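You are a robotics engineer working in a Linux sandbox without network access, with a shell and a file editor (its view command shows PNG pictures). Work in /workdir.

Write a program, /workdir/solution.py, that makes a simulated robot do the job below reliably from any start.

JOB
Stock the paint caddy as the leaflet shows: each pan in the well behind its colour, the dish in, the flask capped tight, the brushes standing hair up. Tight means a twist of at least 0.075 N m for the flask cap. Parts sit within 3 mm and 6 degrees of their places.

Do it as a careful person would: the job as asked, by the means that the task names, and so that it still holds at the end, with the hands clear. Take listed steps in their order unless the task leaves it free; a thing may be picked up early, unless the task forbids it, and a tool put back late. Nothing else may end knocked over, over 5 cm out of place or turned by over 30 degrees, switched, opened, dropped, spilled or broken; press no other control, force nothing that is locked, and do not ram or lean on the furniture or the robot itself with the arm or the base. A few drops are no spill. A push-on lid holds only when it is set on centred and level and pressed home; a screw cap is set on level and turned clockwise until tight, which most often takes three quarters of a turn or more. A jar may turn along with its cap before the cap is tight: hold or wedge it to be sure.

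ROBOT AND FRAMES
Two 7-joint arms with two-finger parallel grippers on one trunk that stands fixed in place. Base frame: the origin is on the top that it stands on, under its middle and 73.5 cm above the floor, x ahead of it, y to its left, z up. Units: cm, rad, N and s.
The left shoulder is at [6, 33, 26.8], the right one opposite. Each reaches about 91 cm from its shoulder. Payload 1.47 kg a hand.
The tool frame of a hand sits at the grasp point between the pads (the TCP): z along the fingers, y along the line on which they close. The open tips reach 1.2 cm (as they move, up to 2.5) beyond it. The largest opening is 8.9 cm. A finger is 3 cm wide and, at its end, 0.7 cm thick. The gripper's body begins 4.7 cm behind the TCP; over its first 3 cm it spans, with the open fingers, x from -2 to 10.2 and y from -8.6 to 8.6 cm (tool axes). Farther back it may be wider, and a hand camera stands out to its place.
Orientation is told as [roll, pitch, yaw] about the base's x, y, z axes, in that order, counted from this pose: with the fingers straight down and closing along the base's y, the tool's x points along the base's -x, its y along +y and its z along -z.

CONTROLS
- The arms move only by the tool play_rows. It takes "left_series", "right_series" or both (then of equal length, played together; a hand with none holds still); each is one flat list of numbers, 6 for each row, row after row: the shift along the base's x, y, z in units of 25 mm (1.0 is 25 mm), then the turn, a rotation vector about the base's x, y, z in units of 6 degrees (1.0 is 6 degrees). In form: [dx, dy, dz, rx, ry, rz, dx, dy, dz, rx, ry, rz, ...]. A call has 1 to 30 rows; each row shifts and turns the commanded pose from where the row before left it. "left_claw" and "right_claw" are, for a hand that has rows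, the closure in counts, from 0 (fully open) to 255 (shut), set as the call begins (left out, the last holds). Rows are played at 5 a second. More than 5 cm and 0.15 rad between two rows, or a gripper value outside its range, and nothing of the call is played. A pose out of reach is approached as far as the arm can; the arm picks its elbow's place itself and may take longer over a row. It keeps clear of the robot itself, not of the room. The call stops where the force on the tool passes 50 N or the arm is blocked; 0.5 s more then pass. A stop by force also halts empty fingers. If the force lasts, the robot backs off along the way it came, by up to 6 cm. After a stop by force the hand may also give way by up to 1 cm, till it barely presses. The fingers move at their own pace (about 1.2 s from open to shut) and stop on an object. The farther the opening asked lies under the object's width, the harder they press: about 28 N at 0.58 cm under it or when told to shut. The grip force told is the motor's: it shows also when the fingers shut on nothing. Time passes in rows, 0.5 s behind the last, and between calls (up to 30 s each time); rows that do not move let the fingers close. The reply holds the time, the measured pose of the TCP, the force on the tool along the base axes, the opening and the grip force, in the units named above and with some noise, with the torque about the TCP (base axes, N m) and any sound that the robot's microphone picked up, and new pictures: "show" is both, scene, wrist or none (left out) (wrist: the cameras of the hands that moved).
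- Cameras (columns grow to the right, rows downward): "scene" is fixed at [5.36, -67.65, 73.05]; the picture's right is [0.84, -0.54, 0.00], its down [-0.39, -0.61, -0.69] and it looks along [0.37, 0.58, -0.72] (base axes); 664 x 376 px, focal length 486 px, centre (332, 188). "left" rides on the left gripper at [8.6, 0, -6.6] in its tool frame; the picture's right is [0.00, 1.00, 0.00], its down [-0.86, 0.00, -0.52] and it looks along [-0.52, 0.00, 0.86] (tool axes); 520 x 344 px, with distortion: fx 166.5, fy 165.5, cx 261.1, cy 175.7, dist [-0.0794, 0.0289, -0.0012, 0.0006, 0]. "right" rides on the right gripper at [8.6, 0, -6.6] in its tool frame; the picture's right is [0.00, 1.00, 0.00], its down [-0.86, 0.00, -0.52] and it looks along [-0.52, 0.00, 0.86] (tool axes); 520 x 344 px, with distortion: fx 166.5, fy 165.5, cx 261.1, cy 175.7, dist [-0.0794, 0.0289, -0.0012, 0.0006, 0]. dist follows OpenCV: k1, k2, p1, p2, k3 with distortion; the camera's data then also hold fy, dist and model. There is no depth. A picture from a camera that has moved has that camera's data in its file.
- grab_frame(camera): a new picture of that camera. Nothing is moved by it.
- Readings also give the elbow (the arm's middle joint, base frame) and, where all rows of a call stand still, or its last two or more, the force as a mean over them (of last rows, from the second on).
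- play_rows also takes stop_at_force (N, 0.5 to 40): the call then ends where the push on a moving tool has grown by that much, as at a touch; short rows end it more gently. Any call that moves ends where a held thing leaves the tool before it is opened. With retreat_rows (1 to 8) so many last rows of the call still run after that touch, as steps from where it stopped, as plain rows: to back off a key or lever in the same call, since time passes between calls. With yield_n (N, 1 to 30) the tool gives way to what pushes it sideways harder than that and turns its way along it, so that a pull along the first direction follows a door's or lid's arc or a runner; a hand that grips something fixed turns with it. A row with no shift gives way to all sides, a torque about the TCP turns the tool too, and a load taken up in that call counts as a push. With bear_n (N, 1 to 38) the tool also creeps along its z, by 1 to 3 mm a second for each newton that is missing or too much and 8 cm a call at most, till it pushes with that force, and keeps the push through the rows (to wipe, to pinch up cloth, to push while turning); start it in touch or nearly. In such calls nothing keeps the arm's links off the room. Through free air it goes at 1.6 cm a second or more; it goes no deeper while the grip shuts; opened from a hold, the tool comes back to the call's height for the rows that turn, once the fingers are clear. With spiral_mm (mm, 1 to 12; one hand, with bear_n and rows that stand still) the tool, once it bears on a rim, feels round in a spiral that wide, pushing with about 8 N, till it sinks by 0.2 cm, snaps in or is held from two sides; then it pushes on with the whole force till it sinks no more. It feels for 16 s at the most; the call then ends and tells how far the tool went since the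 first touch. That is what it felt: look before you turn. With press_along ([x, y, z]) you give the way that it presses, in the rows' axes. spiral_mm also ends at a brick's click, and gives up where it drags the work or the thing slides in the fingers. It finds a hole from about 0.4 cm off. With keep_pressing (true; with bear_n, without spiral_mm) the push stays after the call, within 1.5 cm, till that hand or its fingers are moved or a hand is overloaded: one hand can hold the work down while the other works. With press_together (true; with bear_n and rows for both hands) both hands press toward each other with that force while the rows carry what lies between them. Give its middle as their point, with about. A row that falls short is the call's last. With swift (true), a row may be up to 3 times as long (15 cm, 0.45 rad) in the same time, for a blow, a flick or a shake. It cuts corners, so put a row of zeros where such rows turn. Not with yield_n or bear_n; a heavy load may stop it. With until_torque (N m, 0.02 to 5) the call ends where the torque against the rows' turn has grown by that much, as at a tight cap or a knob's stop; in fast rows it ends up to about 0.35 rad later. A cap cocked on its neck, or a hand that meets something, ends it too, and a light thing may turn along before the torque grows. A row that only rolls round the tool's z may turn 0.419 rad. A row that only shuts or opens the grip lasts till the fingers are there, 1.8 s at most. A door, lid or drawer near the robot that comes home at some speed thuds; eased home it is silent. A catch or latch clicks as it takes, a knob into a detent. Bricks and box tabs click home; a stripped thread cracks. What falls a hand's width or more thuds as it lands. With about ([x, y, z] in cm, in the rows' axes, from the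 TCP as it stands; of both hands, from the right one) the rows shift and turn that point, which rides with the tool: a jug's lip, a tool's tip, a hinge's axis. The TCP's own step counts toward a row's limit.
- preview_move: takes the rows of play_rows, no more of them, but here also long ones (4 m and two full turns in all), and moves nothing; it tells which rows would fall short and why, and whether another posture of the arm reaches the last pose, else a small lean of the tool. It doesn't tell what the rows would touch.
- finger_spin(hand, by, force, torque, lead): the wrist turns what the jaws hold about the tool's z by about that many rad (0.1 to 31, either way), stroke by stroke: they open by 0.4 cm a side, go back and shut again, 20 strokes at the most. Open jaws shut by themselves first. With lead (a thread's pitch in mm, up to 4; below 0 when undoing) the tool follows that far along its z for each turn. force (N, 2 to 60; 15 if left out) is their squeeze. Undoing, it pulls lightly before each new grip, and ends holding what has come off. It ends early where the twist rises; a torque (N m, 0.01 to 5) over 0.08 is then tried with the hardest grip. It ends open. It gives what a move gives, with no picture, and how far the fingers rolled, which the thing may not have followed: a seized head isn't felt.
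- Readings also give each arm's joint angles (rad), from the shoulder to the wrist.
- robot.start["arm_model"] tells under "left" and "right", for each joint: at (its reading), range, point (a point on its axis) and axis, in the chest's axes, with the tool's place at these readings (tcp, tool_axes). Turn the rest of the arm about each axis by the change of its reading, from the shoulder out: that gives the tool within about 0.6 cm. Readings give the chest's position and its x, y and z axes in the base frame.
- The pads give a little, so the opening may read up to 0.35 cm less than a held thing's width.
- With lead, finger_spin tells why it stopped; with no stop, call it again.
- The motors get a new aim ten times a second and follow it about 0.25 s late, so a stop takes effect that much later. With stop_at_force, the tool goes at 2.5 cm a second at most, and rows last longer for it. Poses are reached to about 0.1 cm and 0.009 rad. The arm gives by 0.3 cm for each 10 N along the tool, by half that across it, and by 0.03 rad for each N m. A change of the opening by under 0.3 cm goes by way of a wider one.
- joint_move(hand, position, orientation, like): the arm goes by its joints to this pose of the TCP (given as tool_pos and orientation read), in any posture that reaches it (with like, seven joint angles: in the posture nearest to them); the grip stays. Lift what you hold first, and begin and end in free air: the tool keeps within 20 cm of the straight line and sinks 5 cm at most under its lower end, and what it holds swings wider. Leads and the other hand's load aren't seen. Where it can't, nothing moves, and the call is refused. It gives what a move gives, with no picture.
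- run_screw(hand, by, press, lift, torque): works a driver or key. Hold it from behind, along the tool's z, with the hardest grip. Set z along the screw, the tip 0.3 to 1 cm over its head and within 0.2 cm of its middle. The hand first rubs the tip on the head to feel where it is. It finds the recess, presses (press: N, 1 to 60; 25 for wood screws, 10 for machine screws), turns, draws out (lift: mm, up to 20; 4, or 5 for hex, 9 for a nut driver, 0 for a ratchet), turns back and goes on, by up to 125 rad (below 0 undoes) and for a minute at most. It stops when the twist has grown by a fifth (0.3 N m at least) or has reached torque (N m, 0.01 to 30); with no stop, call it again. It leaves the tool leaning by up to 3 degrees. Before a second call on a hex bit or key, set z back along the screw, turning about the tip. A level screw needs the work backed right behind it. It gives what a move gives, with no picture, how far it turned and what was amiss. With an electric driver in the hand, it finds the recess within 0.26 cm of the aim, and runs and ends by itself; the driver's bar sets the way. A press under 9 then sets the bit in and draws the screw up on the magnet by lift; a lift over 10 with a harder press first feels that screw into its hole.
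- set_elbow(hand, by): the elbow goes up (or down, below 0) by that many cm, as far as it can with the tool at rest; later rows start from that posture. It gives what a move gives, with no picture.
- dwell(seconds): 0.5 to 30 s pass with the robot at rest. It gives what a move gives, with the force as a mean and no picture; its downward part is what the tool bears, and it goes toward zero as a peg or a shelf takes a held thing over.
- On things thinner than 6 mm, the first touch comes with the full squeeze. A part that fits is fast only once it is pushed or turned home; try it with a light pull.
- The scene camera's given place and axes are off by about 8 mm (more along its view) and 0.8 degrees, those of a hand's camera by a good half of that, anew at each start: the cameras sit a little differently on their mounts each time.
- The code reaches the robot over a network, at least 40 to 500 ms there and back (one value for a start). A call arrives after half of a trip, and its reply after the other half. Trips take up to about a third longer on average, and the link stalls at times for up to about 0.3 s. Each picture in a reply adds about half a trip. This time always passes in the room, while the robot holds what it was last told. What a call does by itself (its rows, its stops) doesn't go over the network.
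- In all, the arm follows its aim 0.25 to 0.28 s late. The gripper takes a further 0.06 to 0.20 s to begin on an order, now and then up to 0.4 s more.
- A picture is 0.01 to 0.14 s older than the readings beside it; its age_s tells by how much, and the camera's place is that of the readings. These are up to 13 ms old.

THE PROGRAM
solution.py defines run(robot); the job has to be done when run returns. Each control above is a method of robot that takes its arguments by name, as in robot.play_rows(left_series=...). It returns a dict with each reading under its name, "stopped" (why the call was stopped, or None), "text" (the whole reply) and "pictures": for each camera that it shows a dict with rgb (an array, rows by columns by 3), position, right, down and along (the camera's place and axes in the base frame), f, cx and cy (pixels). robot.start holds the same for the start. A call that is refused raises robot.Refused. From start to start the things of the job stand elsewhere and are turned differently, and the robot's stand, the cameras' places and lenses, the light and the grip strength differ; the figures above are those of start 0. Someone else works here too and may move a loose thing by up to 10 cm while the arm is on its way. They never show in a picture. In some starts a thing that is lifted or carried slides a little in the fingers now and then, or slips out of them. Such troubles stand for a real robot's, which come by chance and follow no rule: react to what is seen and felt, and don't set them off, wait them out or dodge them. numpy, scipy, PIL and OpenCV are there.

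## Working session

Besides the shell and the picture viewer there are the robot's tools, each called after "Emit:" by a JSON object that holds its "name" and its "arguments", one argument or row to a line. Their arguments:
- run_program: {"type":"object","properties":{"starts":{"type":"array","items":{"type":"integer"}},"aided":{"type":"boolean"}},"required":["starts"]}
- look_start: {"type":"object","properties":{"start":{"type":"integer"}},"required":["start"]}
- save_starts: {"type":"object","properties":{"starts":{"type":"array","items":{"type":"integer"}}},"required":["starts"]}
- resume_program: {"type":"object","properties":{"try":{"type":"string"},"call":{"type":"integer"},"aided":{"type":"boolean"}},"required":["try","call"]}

Start 0 reads:
t: 0.0
left_tool_pos: [46.21, 2.5, 32.42]
left_orientation: [0.0, 0.0, 0.0]
left_wrist_force: [0.0, -0.1, 0.1]
left_moment: [0.0, 0.01, 0.02]
left_gripper_width: 8.86
left_grip_force: 0.0
left_joint angles: [0.485, 0.089, 0.173, 1.662, -0.016, 1.393, -2.482]
left_elbow: [12.16, 28.73, 55.54]
right_tool_pos: [42.1, -39.47, 31.4]
right_orientation: [0.0, 0.0, 0.0]
right_wrist_force: [0.6, 0.3, 0.0]
right_moment: [-0.02, 0.03, -0.03]
right_gripper_width: 8.88
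right_grip_force: 0.1
right_joint angles: [-1.049, -0.524, 0.684, 2.159, 0.325, 1.412, 2.653]
right_elbow: [3.31, -21.72, 54.05]
chest position: [-0.01, -0.02, 26.81]
chest axes: [[1.0, 0.0, 0.0], [0.0, 1.0, 0.0], [0.0, 0.0, 1.0]]
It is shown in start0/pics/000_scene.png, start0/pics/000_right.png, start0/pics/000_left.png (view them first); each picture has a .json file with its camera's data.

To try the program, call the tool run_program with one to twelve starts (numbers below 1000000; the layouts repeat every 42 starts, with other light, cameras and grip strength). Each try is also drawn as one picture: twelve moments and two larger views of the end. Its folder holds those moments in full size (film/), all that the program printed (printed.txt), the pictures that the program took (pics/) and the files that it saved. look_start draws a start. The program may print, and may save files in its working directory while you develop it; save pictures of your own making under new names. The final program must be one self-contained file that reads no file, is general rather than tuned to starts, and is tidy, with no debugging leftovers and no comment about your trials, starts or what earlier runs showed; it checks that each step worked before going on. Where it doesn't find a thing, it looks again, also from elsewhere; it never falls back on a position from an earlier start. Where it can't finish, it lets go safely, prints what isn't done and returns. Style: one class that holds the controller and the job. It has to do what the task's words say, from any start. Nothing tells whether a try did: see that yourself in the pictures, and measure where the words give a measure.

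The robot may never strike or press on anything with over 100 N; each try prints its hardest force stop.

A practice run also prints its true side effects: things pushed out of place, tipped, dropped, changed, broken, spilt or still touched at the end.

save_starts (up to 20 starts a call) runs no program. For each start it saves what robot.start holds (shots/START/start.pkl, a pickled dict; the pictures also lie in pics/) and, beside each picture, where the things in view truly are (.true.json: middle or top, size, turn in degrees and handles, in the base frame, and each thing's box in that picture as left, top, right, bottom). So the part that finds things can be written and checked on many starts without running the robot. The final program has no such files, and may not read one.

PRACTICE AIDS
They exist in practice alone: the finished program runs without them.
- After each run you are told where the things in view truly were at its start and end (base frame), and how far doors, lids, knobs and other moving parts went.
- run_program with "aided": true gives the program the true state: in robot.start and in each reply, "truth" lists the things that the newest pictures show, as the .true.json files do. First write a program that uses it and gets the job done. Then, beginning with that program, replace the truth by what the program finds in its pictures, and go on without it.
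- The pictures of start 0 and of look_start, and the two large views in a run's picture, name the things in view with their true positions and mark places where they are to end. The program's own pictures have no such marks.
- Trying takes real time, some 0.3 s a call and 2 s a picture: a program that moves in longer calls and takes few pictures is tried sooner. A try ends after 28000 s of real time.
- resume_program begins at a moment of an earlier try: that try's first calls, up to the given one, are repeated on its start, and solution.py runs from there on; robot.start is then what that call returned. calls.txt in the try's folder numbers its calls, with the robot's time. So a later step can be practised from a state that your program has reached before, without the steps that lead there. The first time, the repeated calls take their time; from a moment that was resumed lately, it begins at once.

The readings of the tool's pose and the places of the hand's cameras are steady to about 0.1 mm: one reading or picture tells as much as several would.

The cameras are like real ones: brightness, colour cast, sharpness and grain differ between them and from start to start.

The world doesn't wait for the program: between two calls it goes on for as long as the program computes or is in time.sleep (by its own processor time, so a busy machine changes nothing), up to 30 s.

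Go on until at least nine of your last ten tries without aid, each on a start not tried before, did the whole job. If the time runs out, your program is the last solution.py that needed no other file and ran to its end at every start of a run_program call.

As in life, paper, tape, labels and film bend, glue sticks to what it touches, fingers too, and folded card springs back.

```bash
cd /workdir; ls -laR . | head -60; cat start0/pics/*.json; nproc; free -g; python3 -c "import cv2, scipy, numpy; print(cv2.__version__, scipy.__version__, numpy.__version__)"
```

```text
.:
total 16
drwxr-xr-x  4 agent agent 4096 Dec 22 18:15 .
drwxr-xr-x 22 root  root  4096 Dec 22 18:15 ..
drwxr-xr-x  2 agent agent 4096 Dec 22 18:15 pics
drwxr-xr-x  3 agent agent 4096 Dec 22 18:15 start0

./pics:
total 8
drwxr-xr-x 2 agent agent 4096 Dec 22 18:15 .
drwxr-xr-x 4 agent agent 4096 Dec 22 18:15 ..

./start0:
total 12
drwxr-xr-x 3 agent agent 4096 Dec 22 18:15 .
drwxr-xr-x 4 agent agent 4096 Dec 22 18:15 ..
drwxr-xr-x 2 agent agent 4096 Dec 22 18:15 pics

./start0/pics:
total 860
drwxr-xr-x 2 agent agent   4096 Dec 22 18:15 .
drwxr-xr-x 3 agent agent   4096 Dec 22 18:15 ..
-rw-r--r-- 1 agent agent    267 Jan  1  1970 000_left.json
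-rw-r--r-- 1 agent agent 251713 Jan  1  1970 000_left.png
-rw-r--r-- 1 agent agent    269 Jan  1  1970 000_right.json
-rw-r--r-- 1 agent agent 249392 Jan  1  1970 000_right.png
-rw-r--r-- 1 agent agent    193 Jan  1  1970 000_scene.json
-rw-r--r-- 1 agent agent 355589 Jan  1  1970 000_scene.png
{"position": [37.57, 2.56, 39.05], "right": [0.0003, 1.0, 0.0003], "down": [0.8564, -0.0004, 0.5163], "along": [0.5163, 0.0, -0.8564], "f": 166.5, "cx": 261.1, "cy": 175.7, "fy": 165.5, "dist": [-0.0794, 0.0289, -0.0012, 0.0006, 0], "model": "radial", "age_s": 0.074}{"position": [33.47, -39.46, 37.99], "right": [0.0005, 1.0, 0.0003], "down": [0.8564, -0.0005, 0.5163], "along": [0.5163, 0.0, -0.8564], "f": 166.5, "cx": 261.1, "cy": 175.7, "fy": 165.5, "dist": [-0.0794, 0.0289, -0.0012, 0.0006, 0], "model": "radial", "age_s": 0.093}{"position": [5.36, -67.65, 73.05], "right": [0.841, -0.541, 0.0], "down": [-0.3915, -0.6085, -0.6902], "along": [0.3734, 0.5805, -0.7236], "f": 486.1, "cx": 332.0, "cy": 188.0, "age_s": 0.072}2
               total        used        free      shared  buff/cache   available
Mem:               3           0           3           0           0           3
Swap:              0           0           0
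4.12.0 1.16.1 2.3.5
```

View /workdir/start0/pics/000_scene.png

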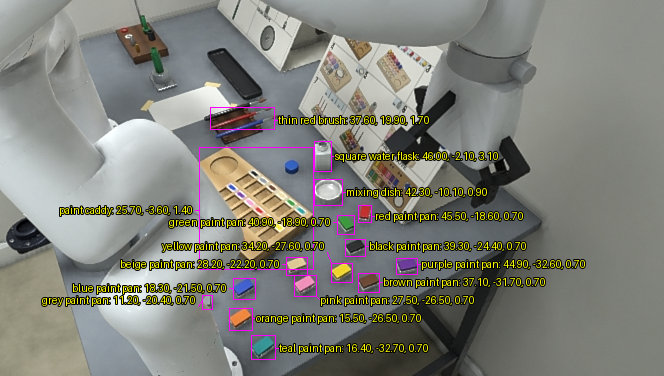

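View /workdir/start0/pics/000_right.png

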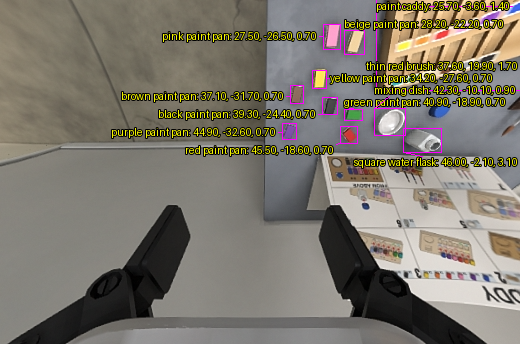

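View /workdir/start0/pics/000_left.png

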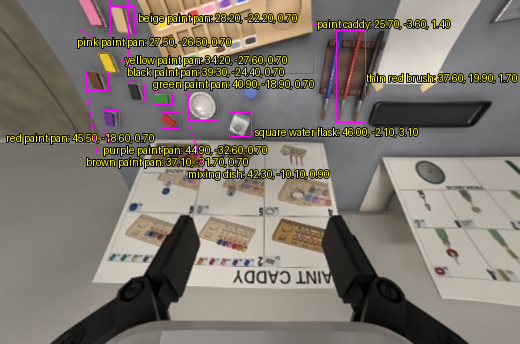

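Emit:
{"name": "save_starts", "arguments": {
  "starts": [0,1,2,3,4,5,6,7,8,9,10,11,12,13,14,15,16,17,18,19]
}}

```text
shots/0: start.pkl, pics/000_scene.true.json, pics/000_right.true.json, pics/000_left.true.json
shots/1: start.pkl, pics/000_scene.true.json, pics/000_right.true.json, pics/000_left.true.json
shots/2: start.pkl, pics/000_scene.true.json, pics/000_right.true.json, pics/000_left.true.json
shots/3: start.pkl, pics/000_scene.true.json, pics/000_right.true.json, pics/000_left.true.json
shots/4: start.pkl, pics/000_scene.true.json, pics/000_right.true.json, pics/000_left.true.json
shots/5: start.pkl, pics/000_scene.true.json, pics/000_right.true.json, pics/000_left.true.json
shots/6: start.pkl, pics/000_scene.true.json, pics/000_right.true.json, pics/000_left.true.json
shots/7: start.pkl, pics/000_scene.true.json, pics/000_right.true.json, pics/000_left.true.json
shots/8: start.pkl, pics/000_scene.true.json, pics/000_right.true.json, pics/000_left.true.json
shots/9: start.pkl, pics/000_scene.true.json, pics/000_right.true.json, pics/000_left.true.json
shots/10: start.pkl, pics/000_scene.true.json, pics/000_right.true.json, pics/000_left.true.json
shots/11: start.pkl, pics/000_scene.true.json, pics/000_right.true.json, pics/000_left.true.json
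shots/12: start.pkl, pics/000_scene.true.json, pics/000_right.true.json, pics/000_left.true.json
shots/13: start.pkl, pics/000_scene.true.json, pics/000_right.true.json, pics/000_left.true.json
shots/14: start.pkl, pics/000_scene.true.json, pics/000_right.true.json, pics/000_left.true.json
shots/15: start.pkl, pics/000_scene.true.json, pics/000_right.true.json, pics/000_left.true.json
shots/16: start.pkl, pics/000_scene.true.json, pics/000_right.true.json, pics/000_left.true.json
shots/17: start.pkl, pics/000_scene.true.json, pics/000_right.true.json, pics/000_left.true.json
shots/18: start.pkl, pics/000_scene.true.json, pics/000_right.true.json, pics/000_left.true.json
shots/19: start.pkl, pics/000_scene.true.json, pics/000_right.true.json, pics/000_left.true.json
```

Emit:
{"name": "look_start", "arguments": {
  "start": 1
}}

```text
t: 0.0
left_tool_pos: [46.29, 0.51, 24.83]
left_orientation: [0.0, 0.0, 0.0]
left_wrist_force: [0.3, 0.4, 0.2]
left_moment: [0.01, -0.02, -0.03]
left_gripper_width: 8.88
left_grip_force: 0.0
left_joint angles: [0.48, 0.15, 0.213, 1.805, -0.033, 1.19, -2.438]
left_elbow: [13.99, 27.55, 54.84]
right_tool_pos: [42.44, -37.07, 27.12]
right_orientation: [0.0, 0.0, 0.0]
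right_wrist_force: [-0.2, 0.4, -1.2]
right_moment: [0.01, -0.02, 0.01]
right_gripper_width: 8.88
right_grip_force: 0.2
right_joint angles: [-0.977, -0.52, 0.719, 2.272, 0.347, 1.292, 2.714]
right_elbow: [2.93, -21.89, 54.19]
chest position: [0.01, 0.02, 26.81]
chest axes: [[1.0, 0.0, 0.0], [0.0, 1.0, 0.0], [0.0, 0.0, 1.0]]
pictures: runs/002_start1/pics/000_scene.png, runs/002_start1/pics/000_right.png, runs/002_start1/pics/000_left.png
```

```bash
cd /workdir; ls shots/0 shots/0/pics; cat shots/0/pics/000_scene.true.json; echo; python3 -c "
import pickle
d=pickle.load(open('shots/0/start.pkl','rb'))
for k,v in d.items():
    if k=='pictures':
        for c,p in v.items(): print(c,{a:(b if a!='rgb' else b.shape) for a,b in p.items()})
    else: print(k,':',v)
"
```

```text
shots/0:
pics
start.pkl

shots/0/pics:
000_left.json
000_left.png
000_left.true.json
000_right.json
000_right.png
000_right.true.json
000_scene.json
000_scene.png
000_scene.true.json
{"time_s": 0.0, "things": [{"name": "paint caddy", "centre": [25.7, -3.6, 1.4], "size": [27.0, 15.0, 2.8], "yaw": 103.0, "tilt": 0, "foot_top_z": [0.0, 2.8], "box": [199, 147, 313, 269]}, {"name": "yellow paint pan", "centre": [34.2, -27.6, 0.7], "size": [2.0, 3.2, 1.4], "yaw": -88.0, "tilt": 0, "foot_top_z": [0.0, 1.5], "box": [331, 263, 352, 282]}, {"name": "orange paint pan", "centre": [15.5, -26.5, 0.7], "size": [2.0, 3.2, 1.4], "yaw": -84.0, "tilt": 0, "foot_top_z": [0.0, 1.5], "box": [229, 308, 252, 330]}, {"name": "red paint pan", "centre": [45.5, -18.6, 0.7], "size": [2.0, 3.2, 1.4], "yaw": -44.0, "tilt": 0, "foot_top_z": [0.0, 1.5], "box": [358, 205, 371, 222]}, {"name": "pink paint pan", "centre": [27.5, -26.5, 0.7], "size": [2.0, 3.2, 1.4], "yaw": -88.0, "tilt": 0, "foot_top_z": [0.0, 1.5], "box": [294, 275, 316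, 296]}, {"name": "purple paint pan", "centre": [44.9, -32.6, 0.7], "size": [2.0, 3.2, 1.4], "yaw": -108.0, "tilt": 0, "foot_top_z": [0.0, 1.5], "box": [396, 258, 417, 274]}, {"name": "blue paint pan", "centre": [18.3, -21.5, 0.7], "size": [2.0, 3.2, 1.4], "yaw": -84.0, "tilt": 0, "foot_top_z": [0.0, 1.5], "box": [233, 278, 255, 299]}, {"name": "teal paint pan", "centre": [16.4, -32.7, 0.7], "size": [2.0, 3.2, 1.4], "yaw": -83.0, "tilt": 0, "foot_top_z": [0.0, 1.5], "box": [251, 335, 275, 359]}, {"name": "green paint pan", "centre": [40.9, -18.9, 0.7], "size": [2.0, 3.2, 1.4], "yaw": -3.0, "tilt": 0, "foot_top_z": [0.0, 1.5], "box": [337, 215, 354, 234]}, {"name": "beige paint pan", "centre": [28.2, -22.2, 0.7], "size": [2.0, 3.2, 1.4], "yaw": -97.0, "tilt": 0, "foot_top_z": [0.0, 1.5], "box": [286, 257, 307, 275]}, {"name": "brown paint pan", "centre": [37.1, -31.7, 0.7], "size": [2.0, 3.2, 1.4], "yaw": -97.0, "tilt": 0, "foot_top_z": [0.0, 1.5], "box": [358, 273, 379, 292]}, {"name": "grey paint pan", "centre": [11.2, -20.4, 0.7], "size": [2.0, 3.2, 1.4], "yaw": -116.0, "tilt": 0, "foot_top_z": [0.0, 1.5], "box": [202, 295, 212, 309]}, {"name": "black paint pan", "centre": [39.3, -24.4, 0.7], "size": [2.0, 3.2, 1.4], "yaw": -95.0, "tilt": 0, "foot_top_z": [0.0, 1.5], "box": [345, 239, 365, 256]}, {"name": "mixing dish", "centre": [42.3, -10.1, 0.9], "size": [5.6, 5.6, 1.8], "yaw": -101.0, "tilt": 0, "foot_top_z": [0.0, 1.8], "box": [314, 179, 342, 205]}, {"name": "square water flask", "centre": [46.0, -2.1, 3.1], "size": [3.4, 3.4, 6.2], "yaw": -116.0, "tilt": 0, "foot_top_z": [0.0, 6.2], "box": [314, 141, 331, 171]}, {"name": "thin red brush", "centre": [37.6, 19.9, 1.7], "size": [0.7, 0.7, 16.0], "yaw": -92.0, "tilt": 90, "foot_top_z": [1.3, 2.2], "box": [210, 107, 274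, 129]}]}
stopped : None
text : t: 0.0
left_tool_pos: [46.21, 2.5, 32.42]
left_orientation: [0.0, 0.0, 0.0]
left_wrist_force: [0.0, -0.1, 0.1]
left_moment: [0.0, 0.01, 0.02]
left_gripper_width: 8.86
left_grip_force: 0.0
left_joint angles: [0.485, 0.089, 0.173, 1.662, -0.016, 1.393, -2.482]
left_elbow: [12.16, 28.73, 55.54]
right_tool_pos: [42.1, -39.47, 31.4]
right_orientation: [0.0, 0.0, 0.0]
right_wrist_force: [0.6, 0.3, 0.0]
right_moment: [-0.02, 0.03, -0.03]
right_gripper_width: 8.88
right_grip_force: 0.1
right_joint angles: [-1.049, -0.524, 0.684, 2.159, 0.325, 1.412, 2.653]
right_elbow: [3.31, -21.72, 54.05]
chest position: [-0.01, -0.02, 26.81]
chest axes: [[1.0, 0.0, 0.0], [0.0, 1.0, 0.0], [0.0, 0.0, 1.0]]
t : 0.0
left_tool_pos : [46.21, 2.5, 32.42]
left_orientation : [0.0, 0.0, 0.0]
left_wrist_force : [0.0, -0.1, 0.1]
left_moment : [0.0, 0.01, 0.02]
left_gripper_width : 8.86
left_grip_force : 0.0
left_joint angles : [0.485, 0.089, 0.173, 1.662, -0.016, 1.393, -2.482]
left_elbow : [12.16, 28.73, 55.54]
right_tool_pos : [42.1, -39.47, 31.4]
right_orientation : [0.0, 0.0, 0.0]
right_wrist_force : [0.6, 0.3, 0.0]
right_moment : [-0.02, 0.03, -0.03]
right_gripper_width : 8.88
right_grip_force : 0.1
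right_joint angles : [-1.049, -0.524, 0.684, 2.159, 0.325, 1.412, 2.653]
right_elbow : [3.31, -21.72, 54.05]
chest position : [-0.01, -0.02, 26.81]
chest axes : [[1.0, 0.0, 0.0], [0.0, 1.0, 0.0], [0.0, 0.0, 1.0]]
scene {'position': array([  5.36, -67.65,  73.05]), 'right': array([ 0.841, -0.541,  0.   ]), 'down': array([-0.3915, -0.6085, -0.6902]), 'along': array([ 0.3734,  0.5805, -0.7236]), 'f': 486.1, 'cx': 332.0, 'cy': 188.0, 'age_s': 0.072, 'rgb': (376, 664, 3)}
right {'position': array([ 33.47, -39.46,  37.99]), 'right': array([5.e-04, 1.e+00, 3.e-04]), 'down': array([ 8.564e-01, -5.000e-04,  5.163e-01]), 'along': array([ 0.5163,  0.    , -0.8564]), 'f': 166.5, 'cx': 261.1, 'cy': 175.7, 'fy': 165.5, 'dist': array([-0.0794,  0.0289, -0.0012,  0.0006,  0.    ]), 'model': 'radial', 'age_s': 0.093, 'rgb': (344, 520, 3)}
left {'position': array([37.57,  2.56, 39.05]), 'right': array([3.e-04, 1.e+00, 3.e-04]), 'down': array([ 8.564e-01, -4.000e-04,  5.163e-01]), 'along': array([ 0.5163,  0.    , -0.8564]), 'f': 166.5, 'cx': 261.1, 'cy': 175.7, 'fy': 165.5, 'dist': array([-0.0794,  0.0289, -0.0012,  0.0006,  0.    ]), 'model': 'radial', 'age_s': 0.074, 'rgb': (344, 520, 3)}
arm_model : {'left': {'at': [0.48538, 0.08831, 0.17261, 1.66138, -0.01536, 1.3933, -2.48151], 'range': [[-3.05433, 3.05433], [-2.02458, 2.05949], [-3.05433, 3.05433], [-0.05236, 3.15905], [-3.05433, 3.05433], [-1.65806, 3.10669], [-3.05433, 3.05433]], 'point': [[6.0, 33.0, 0.0], [6.0, 33.0, 0.0], [8.29, 31.79, 29.19], [12.42, 28.59, 28.73], [40.21, 7.18, 30.31], [40.21, 7.18, 30.31], [46.21, 2.52, 20.61]], 'axis': [[0.0, 0.0, -1.0], [0.4665, 0.8845, 0.0], [-0.078, 0.0411, -0.9961], [0.6109, 0.7916, -0.0151], [-0.7776, 0.6035, 0.1766], [0.6131, 0.79, 0.0], [0.0, 0.0, 1.0]], 'slides': [False, False, False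, False, False, False, False], 'tcp': [46.21, 2.52, 5.63], 'tool_axes': [[-1.0, -0.0001, 0.0001], [-0.0001, 1.0, 0.0], [0.0, 0.0, -1.0]]}, 'right': {'at': [-1.04964, -0.5236, 0.68365, 2.15827, 0.3255, 1.41284, 2.65342], 'range': [[-3.05433, 3.05433], [-2.02458, 2.05949], [-3.05433, 3.05433], [-0.05236, 3.15905], [-3.05433, 3.05433], [-1.65806, 3.10669], [-3.05433, 3.05433]], 'point': [[6.0, -33.0, 0.0], [6.0, -33.0, 0.0], [-1.29, -20.3, 25.38], [3.34, -21.7, 27.41], [35.39, -35.92, 29.28], [35.39, -35.92, 29.28], [42.1, -39.49, 19.58]], 'axis': [[0.0, 0.0, 1.0], [0.8672, 0.4979, 0.0], [-0.2489, 0.4336, 0.866], [0.4, 0.8604, -0.3158], [0.8722, -0.4632, -0.1573], [0.4691, 0.8832, 0.0], [0.0, 0.0, -1.0]], 'slides': [False, False, False, False, False, False, False], 'tcp': [42.1, -39.49, 4.6], 'tool_axes': [[-1.0, 0.0, 0.0], [0.0, 1.0, 0.0], [0.0, 0.0, -1.0]]}}
```

View /workdir/runs/002_start1/pics/000_scene.png

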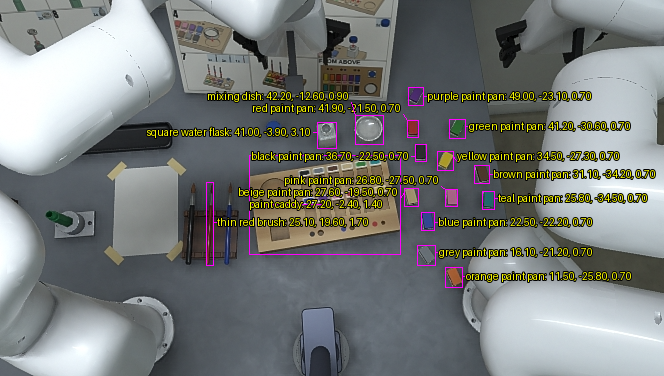

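Emit:
{"name": "save_starts", "arguments": {
  "starts": [20,21,22,23,24,25,26,27,28,29,30,31,32,33,34,35,36,37,38,39]
}}

```text
shots/20: start.pkl, pics/000_scene.true.json, pics/000_right.true.json, pics/000_left.true.json
shots/21: start.pkl, pics/000_scene.true.json, pics/000_right.true.json, pics/000_left.true.json
shots/22: start.pkl, pics/000_scene.true.json, pics/000_right.true.json, pics/000_left.true.json
shots/23: start.pkl, pics/000_scene.true.json, pics/000_right.true.json, pics/000_left.true.json
shots/24: start.pkl, pics/000_scene.true.json, pics/000_right.true.json, pics/000_left.true.json
shots/25: start.pkl, pics/000_scene.true.json, pics/000_right.true.json, pics/000_left.true.json
shots/26: start.pkl, pics/000_scene.true.json, pics/000_right.true.json, pics/000_left.true.json
shots/27: start.pkl, pics/000_scene.true.json, pics/000_right.true.json, pics/000_left.true.json
shots/28: start.pkl, pics/000_scene.true.json, pics/000_right.true.json, pics/000_left.true.json
shots/29: start.pkl, pics/000_scene.true.json, pics/000_right.true.json, pics/000_left.true.json
shots/30: start.pkl, pics/000_scene.true.json, pics/000_right.true.json, pics/000_left.true.json
shots/31: start.pkl, pics/000_scene.true.json, pics/000_right.true.json, pics/000_left.true.json
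shots/32: start.pkl, pics/000_scene.true.json, pics/000_right.true.json, pics/000_left.true.json
shots/33: start.pkl, pics/000_scene.true.json, pics/000_right.true.json, pics/000_left.true.json
shots/34: start.pkl, pics/000_scene.true.json, pics/000_right.true.json, pics/000_left.true.json
shots/35: start.pkl, pics/000_scene.true.json, pics/000_right.true.json, pics/000_left.true.json
shots/36: start.pkl, pics/000_scene.true.json, pics/000_right.true.json, pics/000_left.true.json
shots/37: start.pkl, pics/000_scene.true.json, pics/000_right.true.json, pics/000_left.true.json
shots/38: start.pkl, pics/000_scene.true.json, pics/000_right.true.json, pics/000_left.true.json
shots/39: start.pkl, pics/000_scene.true.json, pics/000_right.true.json, pics/000_left.true.json
```

Emit:
{"name": "save_starts", "arguments": {
  "starts": [40,41]
}}

```text
shots/40: start.pkl, pics/000_scene.true.json, pics/000_right.true.json, pics/000_left.true.json
shots/41: start.pkl, pics/000_scene.true.json, pics/000_right.true.json, pics/000_left.true.json
```

```bash
cd /workdir; mkdir -p tmp; cat > tmp/mont.py <<'E'
import pickle, numpy as np, cv2
ims=[]
for s in range(12):
    d=pickle.load(open(f'shots/{s}/start.pkl','rb'))
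    im=d['pictures']['scene']['rgb'][:,:,::-1].copy()
    cv2.putText(im,str(s),(5,25),0,0.9,(0,0,255),2)
    ims.append(im)
cv2.imwrite('tmp/m.png',np.vstack([np.hstack(ims[i*3:i*3+3]) for i in range(4)]))
d=pickle.load(open(f'shots/0/start.pkl','rb'))
cv2.imwrite('tmp/a.png',cv2.resize(d['pictures']['scene']['rgb'][:,:,::-1],None,fx=2.6,fy=2.6,interpolation=cv2.INTER_CUBIC))
E
python3 tmp/mont.py
```

```text
(no output)
```

View /workdir/tmp/m.png

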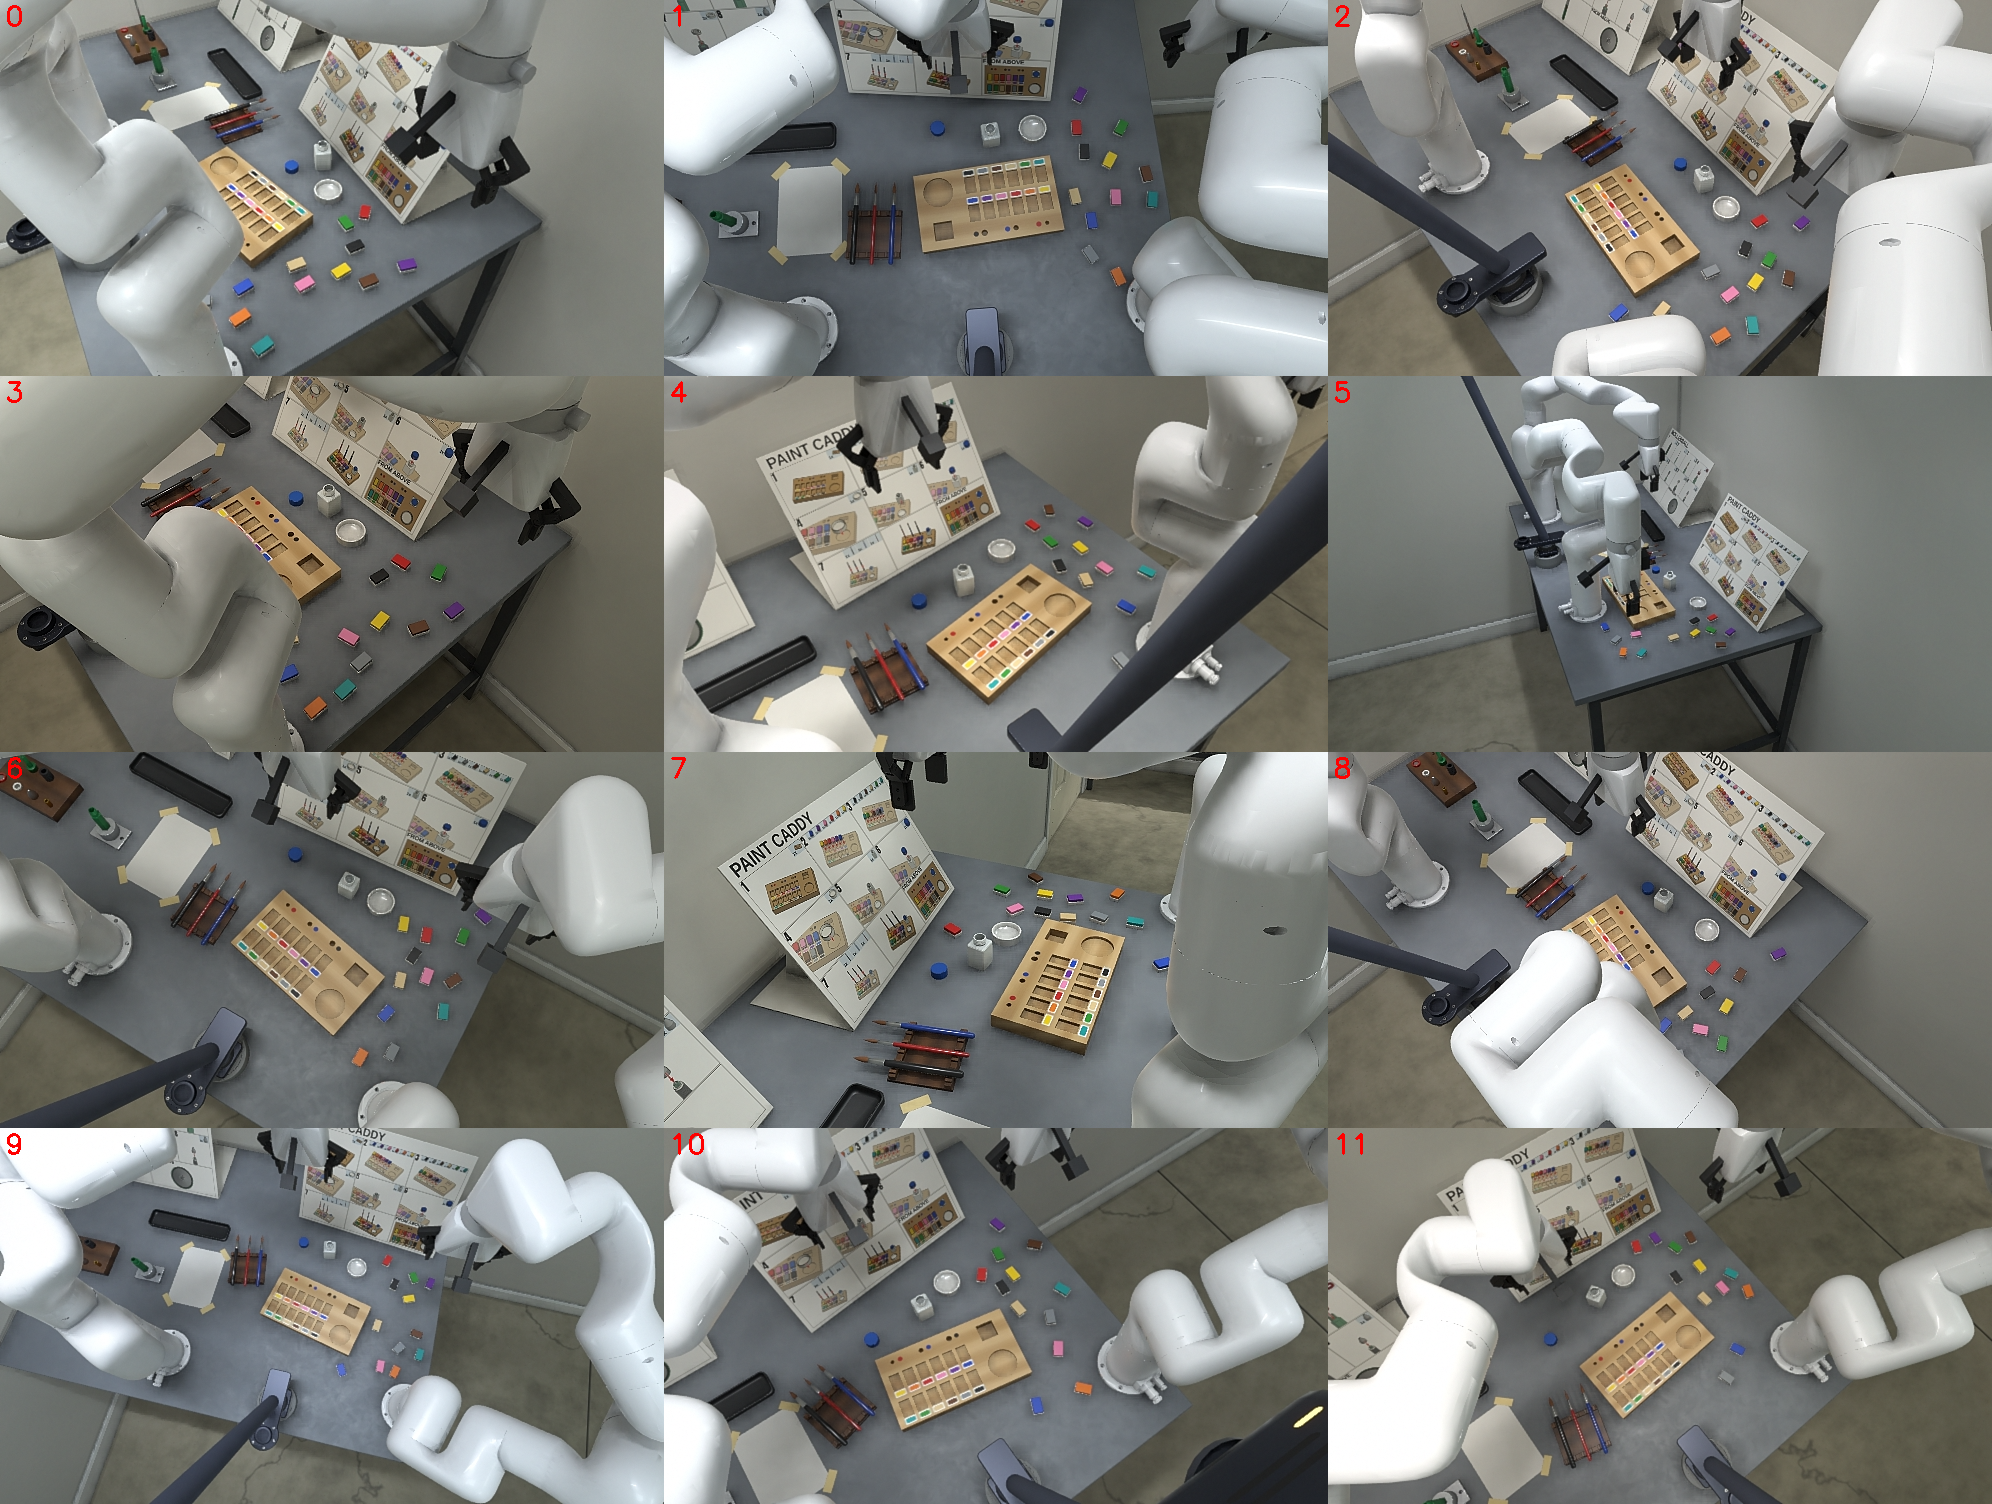

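View /workdir/tmp/a.png

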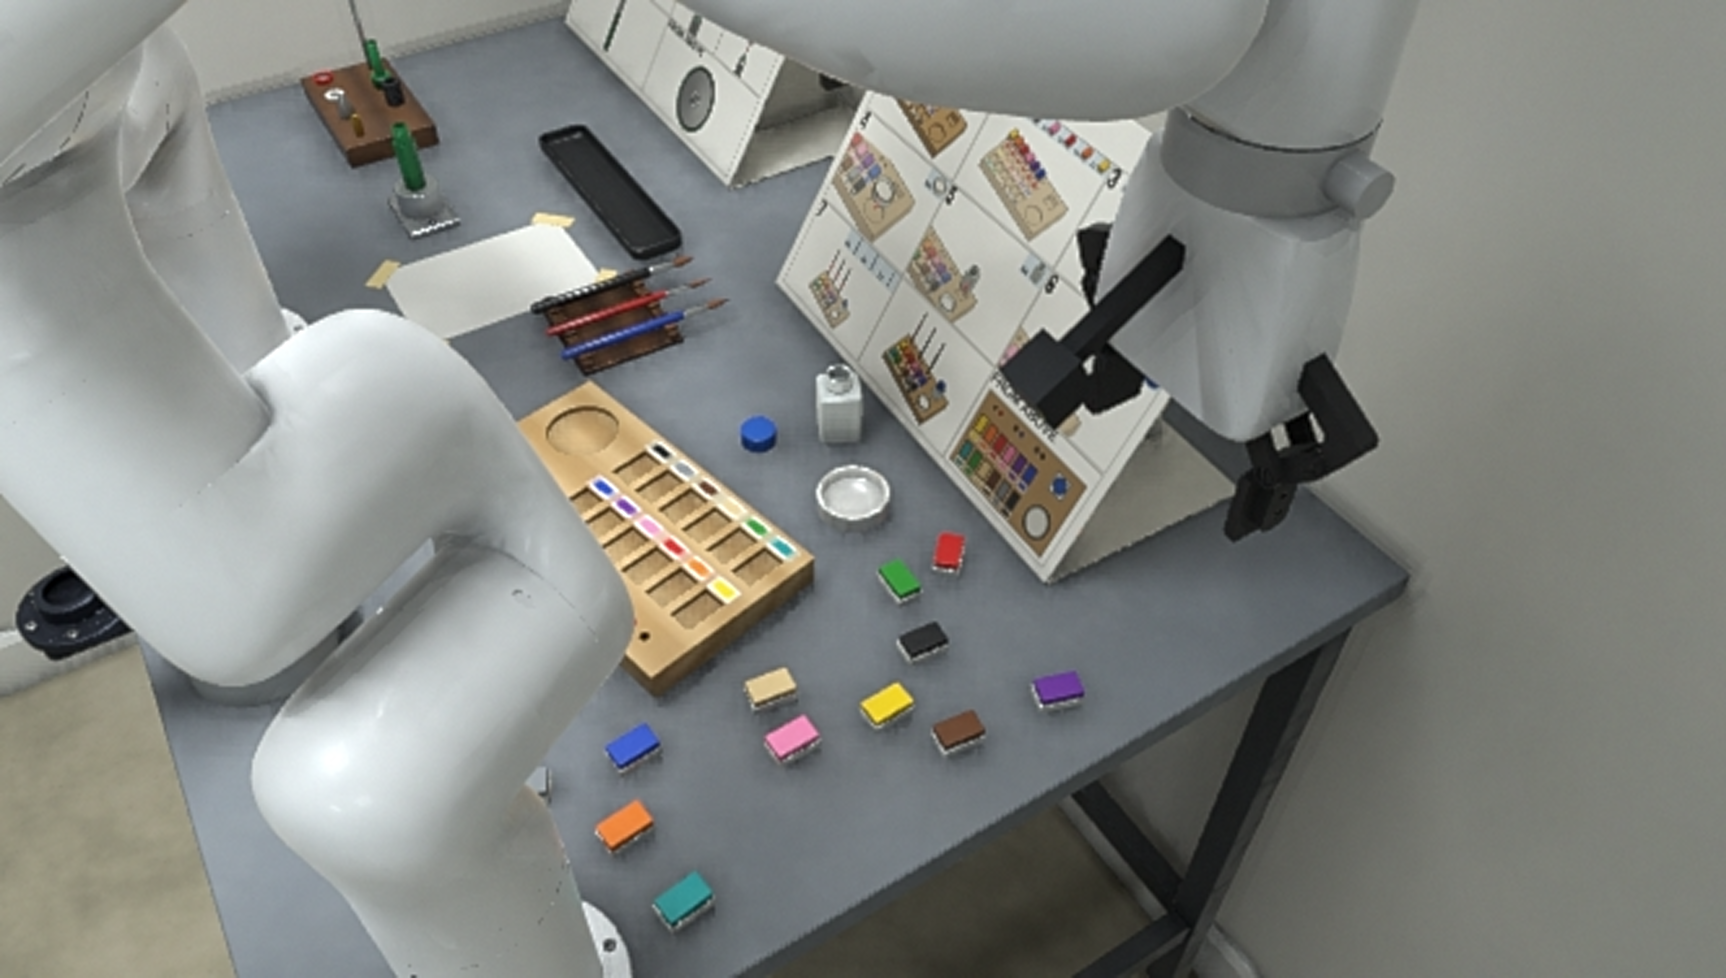

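```bash
cd /workdir; cat > tmp/stats.py <<'E'
import json, numpy as np, pickle, collections
A=collections.defaultdict(list)
for s in range(42):
    th={}
    for c in ['scene','left','right']:
        for t in json.load(open(f'shots/{s}/pics/000_{c}.true.json'))['things']:
            th[t['name']]=t
    d=pickle.load(open(f'shots/{s}/start.pkl','rb'))
    c=th.get('paint caddy')
    print(s,len(th),'caddy',c and (c['centre'][:2],c['yaw']),'L',d['left_tool_pos'],'R',d['right_tool_pos'],'cam',d['pictures']['scene']['position'].round(0), round(d['pictures']['left']['f']), d['pictures']['left']['rgb'].shape[:2])
    for n,t in th.items(): A[n].append(t)
for n,l in A.items():
    C=np.array([t['centre'] for t in l]); Y=np.array([t['yaw'] for t in l])
    print(n,len(l),C.min(0),C.max(0),set(tuple(t['size']) for t in l),Y.min(),Y.max(),set(k for t in l for k in t))
E
python3 tmp/stats.py
```

```text
0 16 caddy ([25.7, -3.6], 103.0) L [46.21, 2.5, 32.42] R [42.1, -39.47, 31.4] cam [  5. -68.  73.] 166 (344, 520)
1 16 caddy ([27.2, -2.4], 95.0) L [46.29, 0.51, 24.83] R [42.44, -37.07, 27.12] cam [ 4. -2. 97.] 166 (344, 520)
2 16 caddy ([24.8, -3.4], -97.0) L [46.27, -0.45, 28.33] R [36.92, -33.07, 31.94] cam [ -7. -46.  84.] 166 (344, 520)
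3 16 caddy ([27.6, -3.1], -90.0) L [53.16, 7.31, 35.2] R [44.2, -36.02, 27.73] cam [ -0. -57.  77.] 166 (344, 520)
4 16 caddy ([25.9, -12.9], -80.0) L [39.08, -2.95, 31.94] R [18.64, -71.0, 28.46] cam [-20.  23.  75.] 166 (344, 520)
5 16 caddy ([23.3, -33.5], -85.0) L [38.88, -4.75, 28.03] R [6.85, -73.03, 35.4] cam [ -22. -162.  111.] 166 (344, 520)
6 16 caddy ([23.4, -4.8], -102.0) L [39.02, 3.37, 33.45] R [35.57, -29.61, 34.24] cam [  3. -21. 100.] 166 (344, 520)
7 16 caddy ([25.0, -3.2], -92.0) L [46.23, 1.63, 33.81] R [37.01, -27.84, 30.35] cam [12. 62. 62.] 166 (344, 520)
8 16 caddy ([26.8, -14.6], -99.0) L [39.02, -3.2, 31.41] R [6.82, -73.02, 33.65] cam [  1. -49. 108.] 166 (344, 520)
9 16 caddy ([26.3, -3.8], -103.0) L [46.25, 2.12, 35.31] R [34.56, -30.76, 33.91] cam [ -1. -15. 100.] 166 (344, 520)
10 16 caddy ([25.2, -3.7], -100.0) L [50.01, 0.54, 24.62] R [36.15, -28.91, 33.26] cam [-7.  7. 98.] 166 (344, 520)
11 16 caddy ([26.1, -5.0], -87.0) L [46.15, 3.41, 22.42] R [34.2, -31.19, 34.43] cam [ 7.  8. 95.] 166 (344, 520)
12 16 caddy ([23.2, -24.8], -79.0) L [38.77, -5.55, 31.69] R [6.81, -73.04, 33.54] cam [ -14. -147.   54.] 166 (344, 520)
13 16 caddy ([24.1, -3.1], -88.0) L [45.52, 8.41, 26.09] R [44.24, -46.36, 26.73] cam [ -35. -113.   41.] 166 (344, 520)
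14 16 caddy ([27.5, -3.8], -81.0) L [46.23, 2.02, 34.26] R [36.35, -38.85, 35.25] cam [ -4. -62.  69.] 166 (344, 520)
15 16 caddy ([23.8, -4.6], -93.0) L [46.25, -2.02, 27.53] R [36.81, -36.07, 33.01] cam [  5.   3. 102.] 166 (344, 520)
16 16 caddy ([25.1, -3.3], -94.0) L [46.22, -2.44, 29.77] R [41.41, -44.13, 34.21] cam [ -18. -103.   81.] 166 (344, 520)
17 16 caddy ([27.0, -3.0], -83.0) L [46.19, 2.96, 29.76] R [44.18, -37.54, 30.83] cam [ 19. -69.  74.] 166 (344, 520)
18 16 caddy ([27.5, -4.0], -90.0) L [46.25, 1.58, 26.1] R [40.33, -46.35, 31.11] cam [ 8. 60. 62.] 166 (344, 520)
19 16 caddy ([24.1, -3.5], -88.0) L [46.28, -1.2, 34.65] R [36.25, -28.8, 31.7] cam [ 11.   1. 100.] 166 (344, 520)
20 16 caddy ([27.1, -14.8], -91.0) L [46.24, -1.84, 33.74] R [39.65, -50.37, 30.75] cam [-34. -92.  85.] 166 (344, 520)
21 16 caddy ([28.8, -3.9], -91.0) L [46.29, 1.08, 32.68] R [37.87, -37.37, 33.25] cam [  0. -66.  70.] 166 (344, 520)
22 16 caddy ([24.1, -3.7], -88.0) L [46.22, 2.46, 34.8] R [35.82, -44.51, 35.42] cam [ 16. -83.  58.] 166 (344, 520)
23 16 caddy ([23.0, -3.5], -110.0) L [55.85, 0.57, 24.62] R [37.26, -32.36, 31.72] cam [  8. -20.  99.] 166 (344, 520)
24 16 caddy ([29.2, -3.9], -88.0) L [56.62, 3.16, 25.01] R [42.26, -35.82, 27.42] cam [ -1. -57.  71.] 166 (344, 520)
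25 16 caddy ([25.8, -4.3], -89.0) L [50.18, -1.19, 29.0] R [33.91, -31.53, 34.0] cam [  5.  10. 100.] 166 (344, 520)
26 16 caddy ([27.4, -2.9], -95.0) L [54.99, 5.65, 26.54] R [49.26, -40.82, 29.79] cam [ 16. -72.  73.] 166 (344, 520)
27 16 caddy ([28.0, -24.0], -81.0) L [46.29, -0.26, 31.61] R [6.84, -73.05, 34.35] cam [ -31. -100.   45.] 166 (344, 520)
28 16 caddy ([29.2, -3.7], -87.0) L [46.25, 1.98, 32.85] R [41.38, -39.48, 29.28] cam [ 2. 10. 99.] 166 (344, 520)
29 16 caddy ([23.4, -5.7], -88.0) L [46.23, 2.07, 33.0] R [44.82, -45.77, 25.6] cam [  3.   6. 102.] 166 (344, 520)
30 16 caddy ([31.0, -3.3], -90.0) L [48.9, 3.59, 27.34] R [43.54, -48.34, 28.09] cam [  7. -81.  66.] 166 (344, 520)
31 16 caddy ([27.5, -4.0], -90.0) L [39.03, 3.41, 28.09] R [34.32, -31.01, 34.16] cam [ 2. -8. 97.] 166 (344, 520)
32 16 caddy ([24.3, -13.1], -103.0) L [46.14, -3.52, 22.43] R [18.61, -71.02, 25.74] cam [ -52. -103.   84.] 166 (344, 520)
33 16 caddy ([29.4, -5.4], -88.0) L [46.27, 1.29, 34.29] R [39.52, -31.41, 30.4] cam [  10. -107.   74.] 166 (344, 520)
34 16 caddy ([27.0, -4.2], -86.0) L [39.01, -3.14, 29.49] R [42.01, -48.42, 29.38] cam [11. 56. 64.] 166 (344, 520)
35 16 caddy ([24.4, -23.3], -90.0) L [45.87, -6.12, 24.48] R [6.82, -73.03, 28.34] cam [  10. -109.   63.] 166 (344, 520)
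36 16 caddy ([25.2, -2.5], -94.0) L [46.25, -0.65, 31.82] R [45.64, -37.4, 28.06] cam [ 3. -0. 96.] 166 (344, 520)
37 16 caddy ([27.8, -9.5], -91.0) L [45.76, -7.02, 22.42] R [37.54, -51.94, 31.71] cam [-21.  15.  84.] 166 (344, 520)
38 16 caddy ([27.5, -4.5], -83.0) L [46.29, -1.11, 29.38] R [37.18, -42.79, 33.76] cam [ 7. -9. 99.] 166 (344, 520)
39 16 caddy ([23.9, -2.7], -86.0) L [46.21, -2.58, 34.34] R [44.35, -41.15, 32.38] cam [  2. -76.  64.] 166 (344, 520)
40 16 caddy ([25.2, -1.8], -89.0) L [46.17, 3.48, 24.96] R [40.95, -34.25, 25.31] cam [ 9. 62. 65.] 166 (344, 520)
41 16 caddy ([29.8, -6.0], -90.0) L [46.26, 1.6, 28.9] R [39.67, -43.31, 32.97] cam [-15. -95.  94.] 166 (344, 520)
paint caddy 42 [ 23.  -33.5   1.4] [31.  -1.8  1.4] {(27.0, 15.0, 2.8)} -110.0 103.0 {'yaw', 'centre', 'size', 'name', 'box', 'tilt', 'foot_top_z'}
yellow paint pan 42 [ 31.8 -57.    0.7] [ 42.9 -17.3   0.7] {(2.0, 3.2, 1.4)} -158.0 114.0 {'yaw', 'centre', 'size', 'name', 'box', 'tilt', 'foot_top_z'}
orange paint pan 38 [  7.3 -56.5   0.7] [ 23.3 -19.5   0.7] {(2.0, 3.2, 1.4)} -120.0 131.0 {'yaw', 'centre', 'size', 'name', 'box', 'tilt', 'foot_top_z'}
red paint pan 42 [ 35.8 -52.4   0.7] [49.3 -9.5  0.7] {(2.0, 3.2, 1.4)} -153.0 166.0 {'yaw', 'centre', 'size', 'name', 'box', 'tilt', 'foot_top_z'}
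pink paint pan 42 [ 14.1 -51.6   0.7] [ 39.4 -15.7   0.7] {(2.0, 3.2, 1.4)} -174.0 144.0 {'yaw', 'centre', 'size', 'name', 'box', 'tilt', 'foot_top_z'}
purple paint pan 42 [ 29.  -60.5   0.7] [ 53.2 -23.    0.7] {(2.0, 3.2, 1.4)} -136.0 154.0 {'yaw', 'centre', 'size', 'name', 'box', 'tilt', 'foot_top_z'}
blue paint pan 37 [  8.7 -43.8   0.7] [ 29.8 -11.8   0.7] {(2.0, 3.2, 1.4)} -173.0 174.0 {'yaw', 'centre', 'size', 'name', 'box', 'tilt', 'foot_top_z'}
teal paint pan 42 [ 15.5 -58.8   0.7] [ 29.3 -20.5   0.7] {(2.0, 3.2, 1.4)} -121.0 174.0 {'yaw', 'centre', 'size', 'name', 'box', 'tilt', 'foot_top_z'}
green paint pan 42 [ 28.4 -57.6   0.7] [ 48.8 -18.9   0.7] {(2.0, 3.2, 1.4)} -145.0 173.0 {'yaw', 'centre', 'size', 'name', 'box', 'tilt', 'foot_top_z'}
beige paint pan 42 [ 16.6 -56.3   0.7] [37.1 -9.8  0.7] {(2.0, 3.2, 1.4)} -137.0 31.0 {'yaw', 'centre', 'size', 'name', 'box', 'tilt', 'foot_top_z'}
brown paint pan 42 [ 24.7 -64.5   0.7] [ 47.8 -20.3   0.7] {(2.0, 3.2, 1.4)} -122.0 166.0 {'yaw', 'centre', 'size', 'name', 'box', 'tilt', 'foot_top_z'}
grey paint pan 39 [  9.2 -51.8   0.7] [ 32.4 -14.7   0.7] {(2.0, 3.2, 1.4)} -127.0 -58.0 {'yaw', 'centre', 'size', 'name', 'box', 'tilt', 'foot_top_z'}
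black paint pan 42 [ 20.7 -51.6   0.7] [ 42.4 -19.5   0.7] {(2.0, 3.2, 1.4)} -168.0 172.0 {'yaw', 'centre', 'size', 'name', 'box', 'tilt', 'foot_top_z'}
mixing dish 42 [ 38.3 -44.2   0.9] [45.  -9.3  0.9] {(5.6, 5.6, 1.8)} -166.0 138.0 {'yaw', 'centre', 'size', 'name', 'box', 'tilt', 'foot_top_z'}
square water flask 42 [ 35.5 -31.2   3.1] [46.2  9.2  3.1] {(3.4, 3.4, 6.2)} -168.0 172.0 {'yaw', 'centre', 'size', 'name', 'box', 'tilt', 'foot_top_z'}
thin red brush 42 [ 20.1 -11.2   1.7] [41.5 20.4  1.7] {(0.7, 0.7, 16.0)} -109.0 -59.0 {'yaw', 'centre', 'size', 'name', 'box', 'tilt', 'foot_top_z'}
medium blue brush 8 [20.2  3.7  1.8] [37.9 16.6  1.8] {(0.9, 0.9, 16.0)} -107.0 -77.0 {'yaw', 'centre', 'size', 'name', 'box', 'tilt', 'foot_top_z'}
thick black brush 3 [32.1 21.7  1.9] [36.9 23.7  1.9] {(1.1, 1.1, 16.0)} -102.0 -80.0 {'yaw', 'centre', 'size', 'name', 'box', 'tilt', 'foot_top_z'}
flask cap 1 [39.3  7.1  0.8] [39.3  7.1  0.8] {(2.9, 2.9, 1.5)} -141.0 -141.0 {'yaw', 'centre', 'size', 'name', 'box', 'tilt', 'foot_top_z'}
```

```bash
cd /workdir; cat > tmp/mont2.py <<'E'
import pickle, numpy as np, cv2,sys
ims=[]
for s in [4,8,12,20,27,32,35,37,23,30,13,5]:
    d=pickle.load(open(f'shots/{s}/start.pkl','rb'))
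    im=d['pictures']['left']['rgb'][:,:,::-1].copy()
    cv2.putText(im,str(s),(5,25),0,0.9,(0,0,255),2)
    ims.append(im)
cv2.imwrite('tmp/m.png',np.vstack([np.hstack(ims[i*3:i*3+3]) for i in range(4)]))
E
python3 tmp/mont2.py
cat > solution.py <<'E'
import numpy as np, pickle
from scipy.spatial.transform import Rotation as Rot
R0=np.diag([-1.,1,-1])
def rot(rpy): return Rot.from_euler('xyz',rpy).as_matrix()@R0
class C:
    def __init__(s,r):
        s.r=r; s.o=r.start
    def pose(s,h): return np.array(s.o[h+'_tool_pos']), rot(s.o[h+'_orientation'])
    def move(s,h,p,rpy,claw=None):
        p0,A=s.pose(h); B=rot(rpy)
        rv=Rot.from_matrix(B@A.T).as_rotvec(); d=np.array(p)-p0
        n=int(max(1,np.ceil(np.linalg.norm(d)/3),np.ceil(np.linalg.norm(rv)/0.14)))
        row=list(d/n/2.5)+list(np.degrees(rv)/n/6)
        while n>0:
            k=min(n,30); n-=k
            kw={h+'_series':row*k}
            if claw is not None: kw[h+'_claw']=claw
            s.o=s.r.play_rows(**kw)
        print(h,p,rpy,'->',s.o[h+'_tool_pos'],s.o[h+'_orientation'],s.o['stopped'],s.o['t'])
    def pic(s,c):
        o=s.r.grab_frame(camera=c); return o
def run(robot):
    c=C(robot)
    c.move('left',[44,0,24],[0,-0.6,0]); o=c.pic('left'); print(o['text'], o.keys())
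    c.move('left',[48,8,20],[0,-0.6,0]); c.pic('left')
    c.move('left',[48,-8,20],[0,-0.6,0]); c.pic('left')
    c.move('left',[47,-8,11],[0,-0.5,0]); c.pic('left')
    c.move('left',[47,7,11],[0,-0.5,0]); c.pic('left')
    c.move('left',[30,-3,16],[0,0,0]); c.pic('left')
    c.move('left',[30,-3,9],[0,0,0]); c.pic('left')
    c.move('left',[30,-3,10],[0,0.5,0]); c.pic('left')
    c.move('left',[30,3,7],[0,0.5,0]); c.pic('left')
    c.move('left',[30,-9,7],[0,0.5,0]); c.pic('left')
    c.move('left',[38,20,10],[0,0,0]); c.pic('left')
    c.move('left',[40,20,6],[0,0.4,0]); c.pic('left')
    c.move('left',[40,20,14],[0,0.,0]); 
    c.move('left',[42,0,9],[0,0.,0]); c.pic('left')
    c.move('left',[42,0,20],[0,0.,0]); 
    c.move('right',[36,-26,12],[0,0.,0]); c.pic('right')
    c.move('right',[34.2,-27.6,4],[0,0.,0]); c.pic('right')
    print(c.o['text'])
    print(robot.preview_move(right_series=[-23/2.5,7/2.5,-3/2.5,0,0,0])['text'])
E
```

```text
(no output)
```

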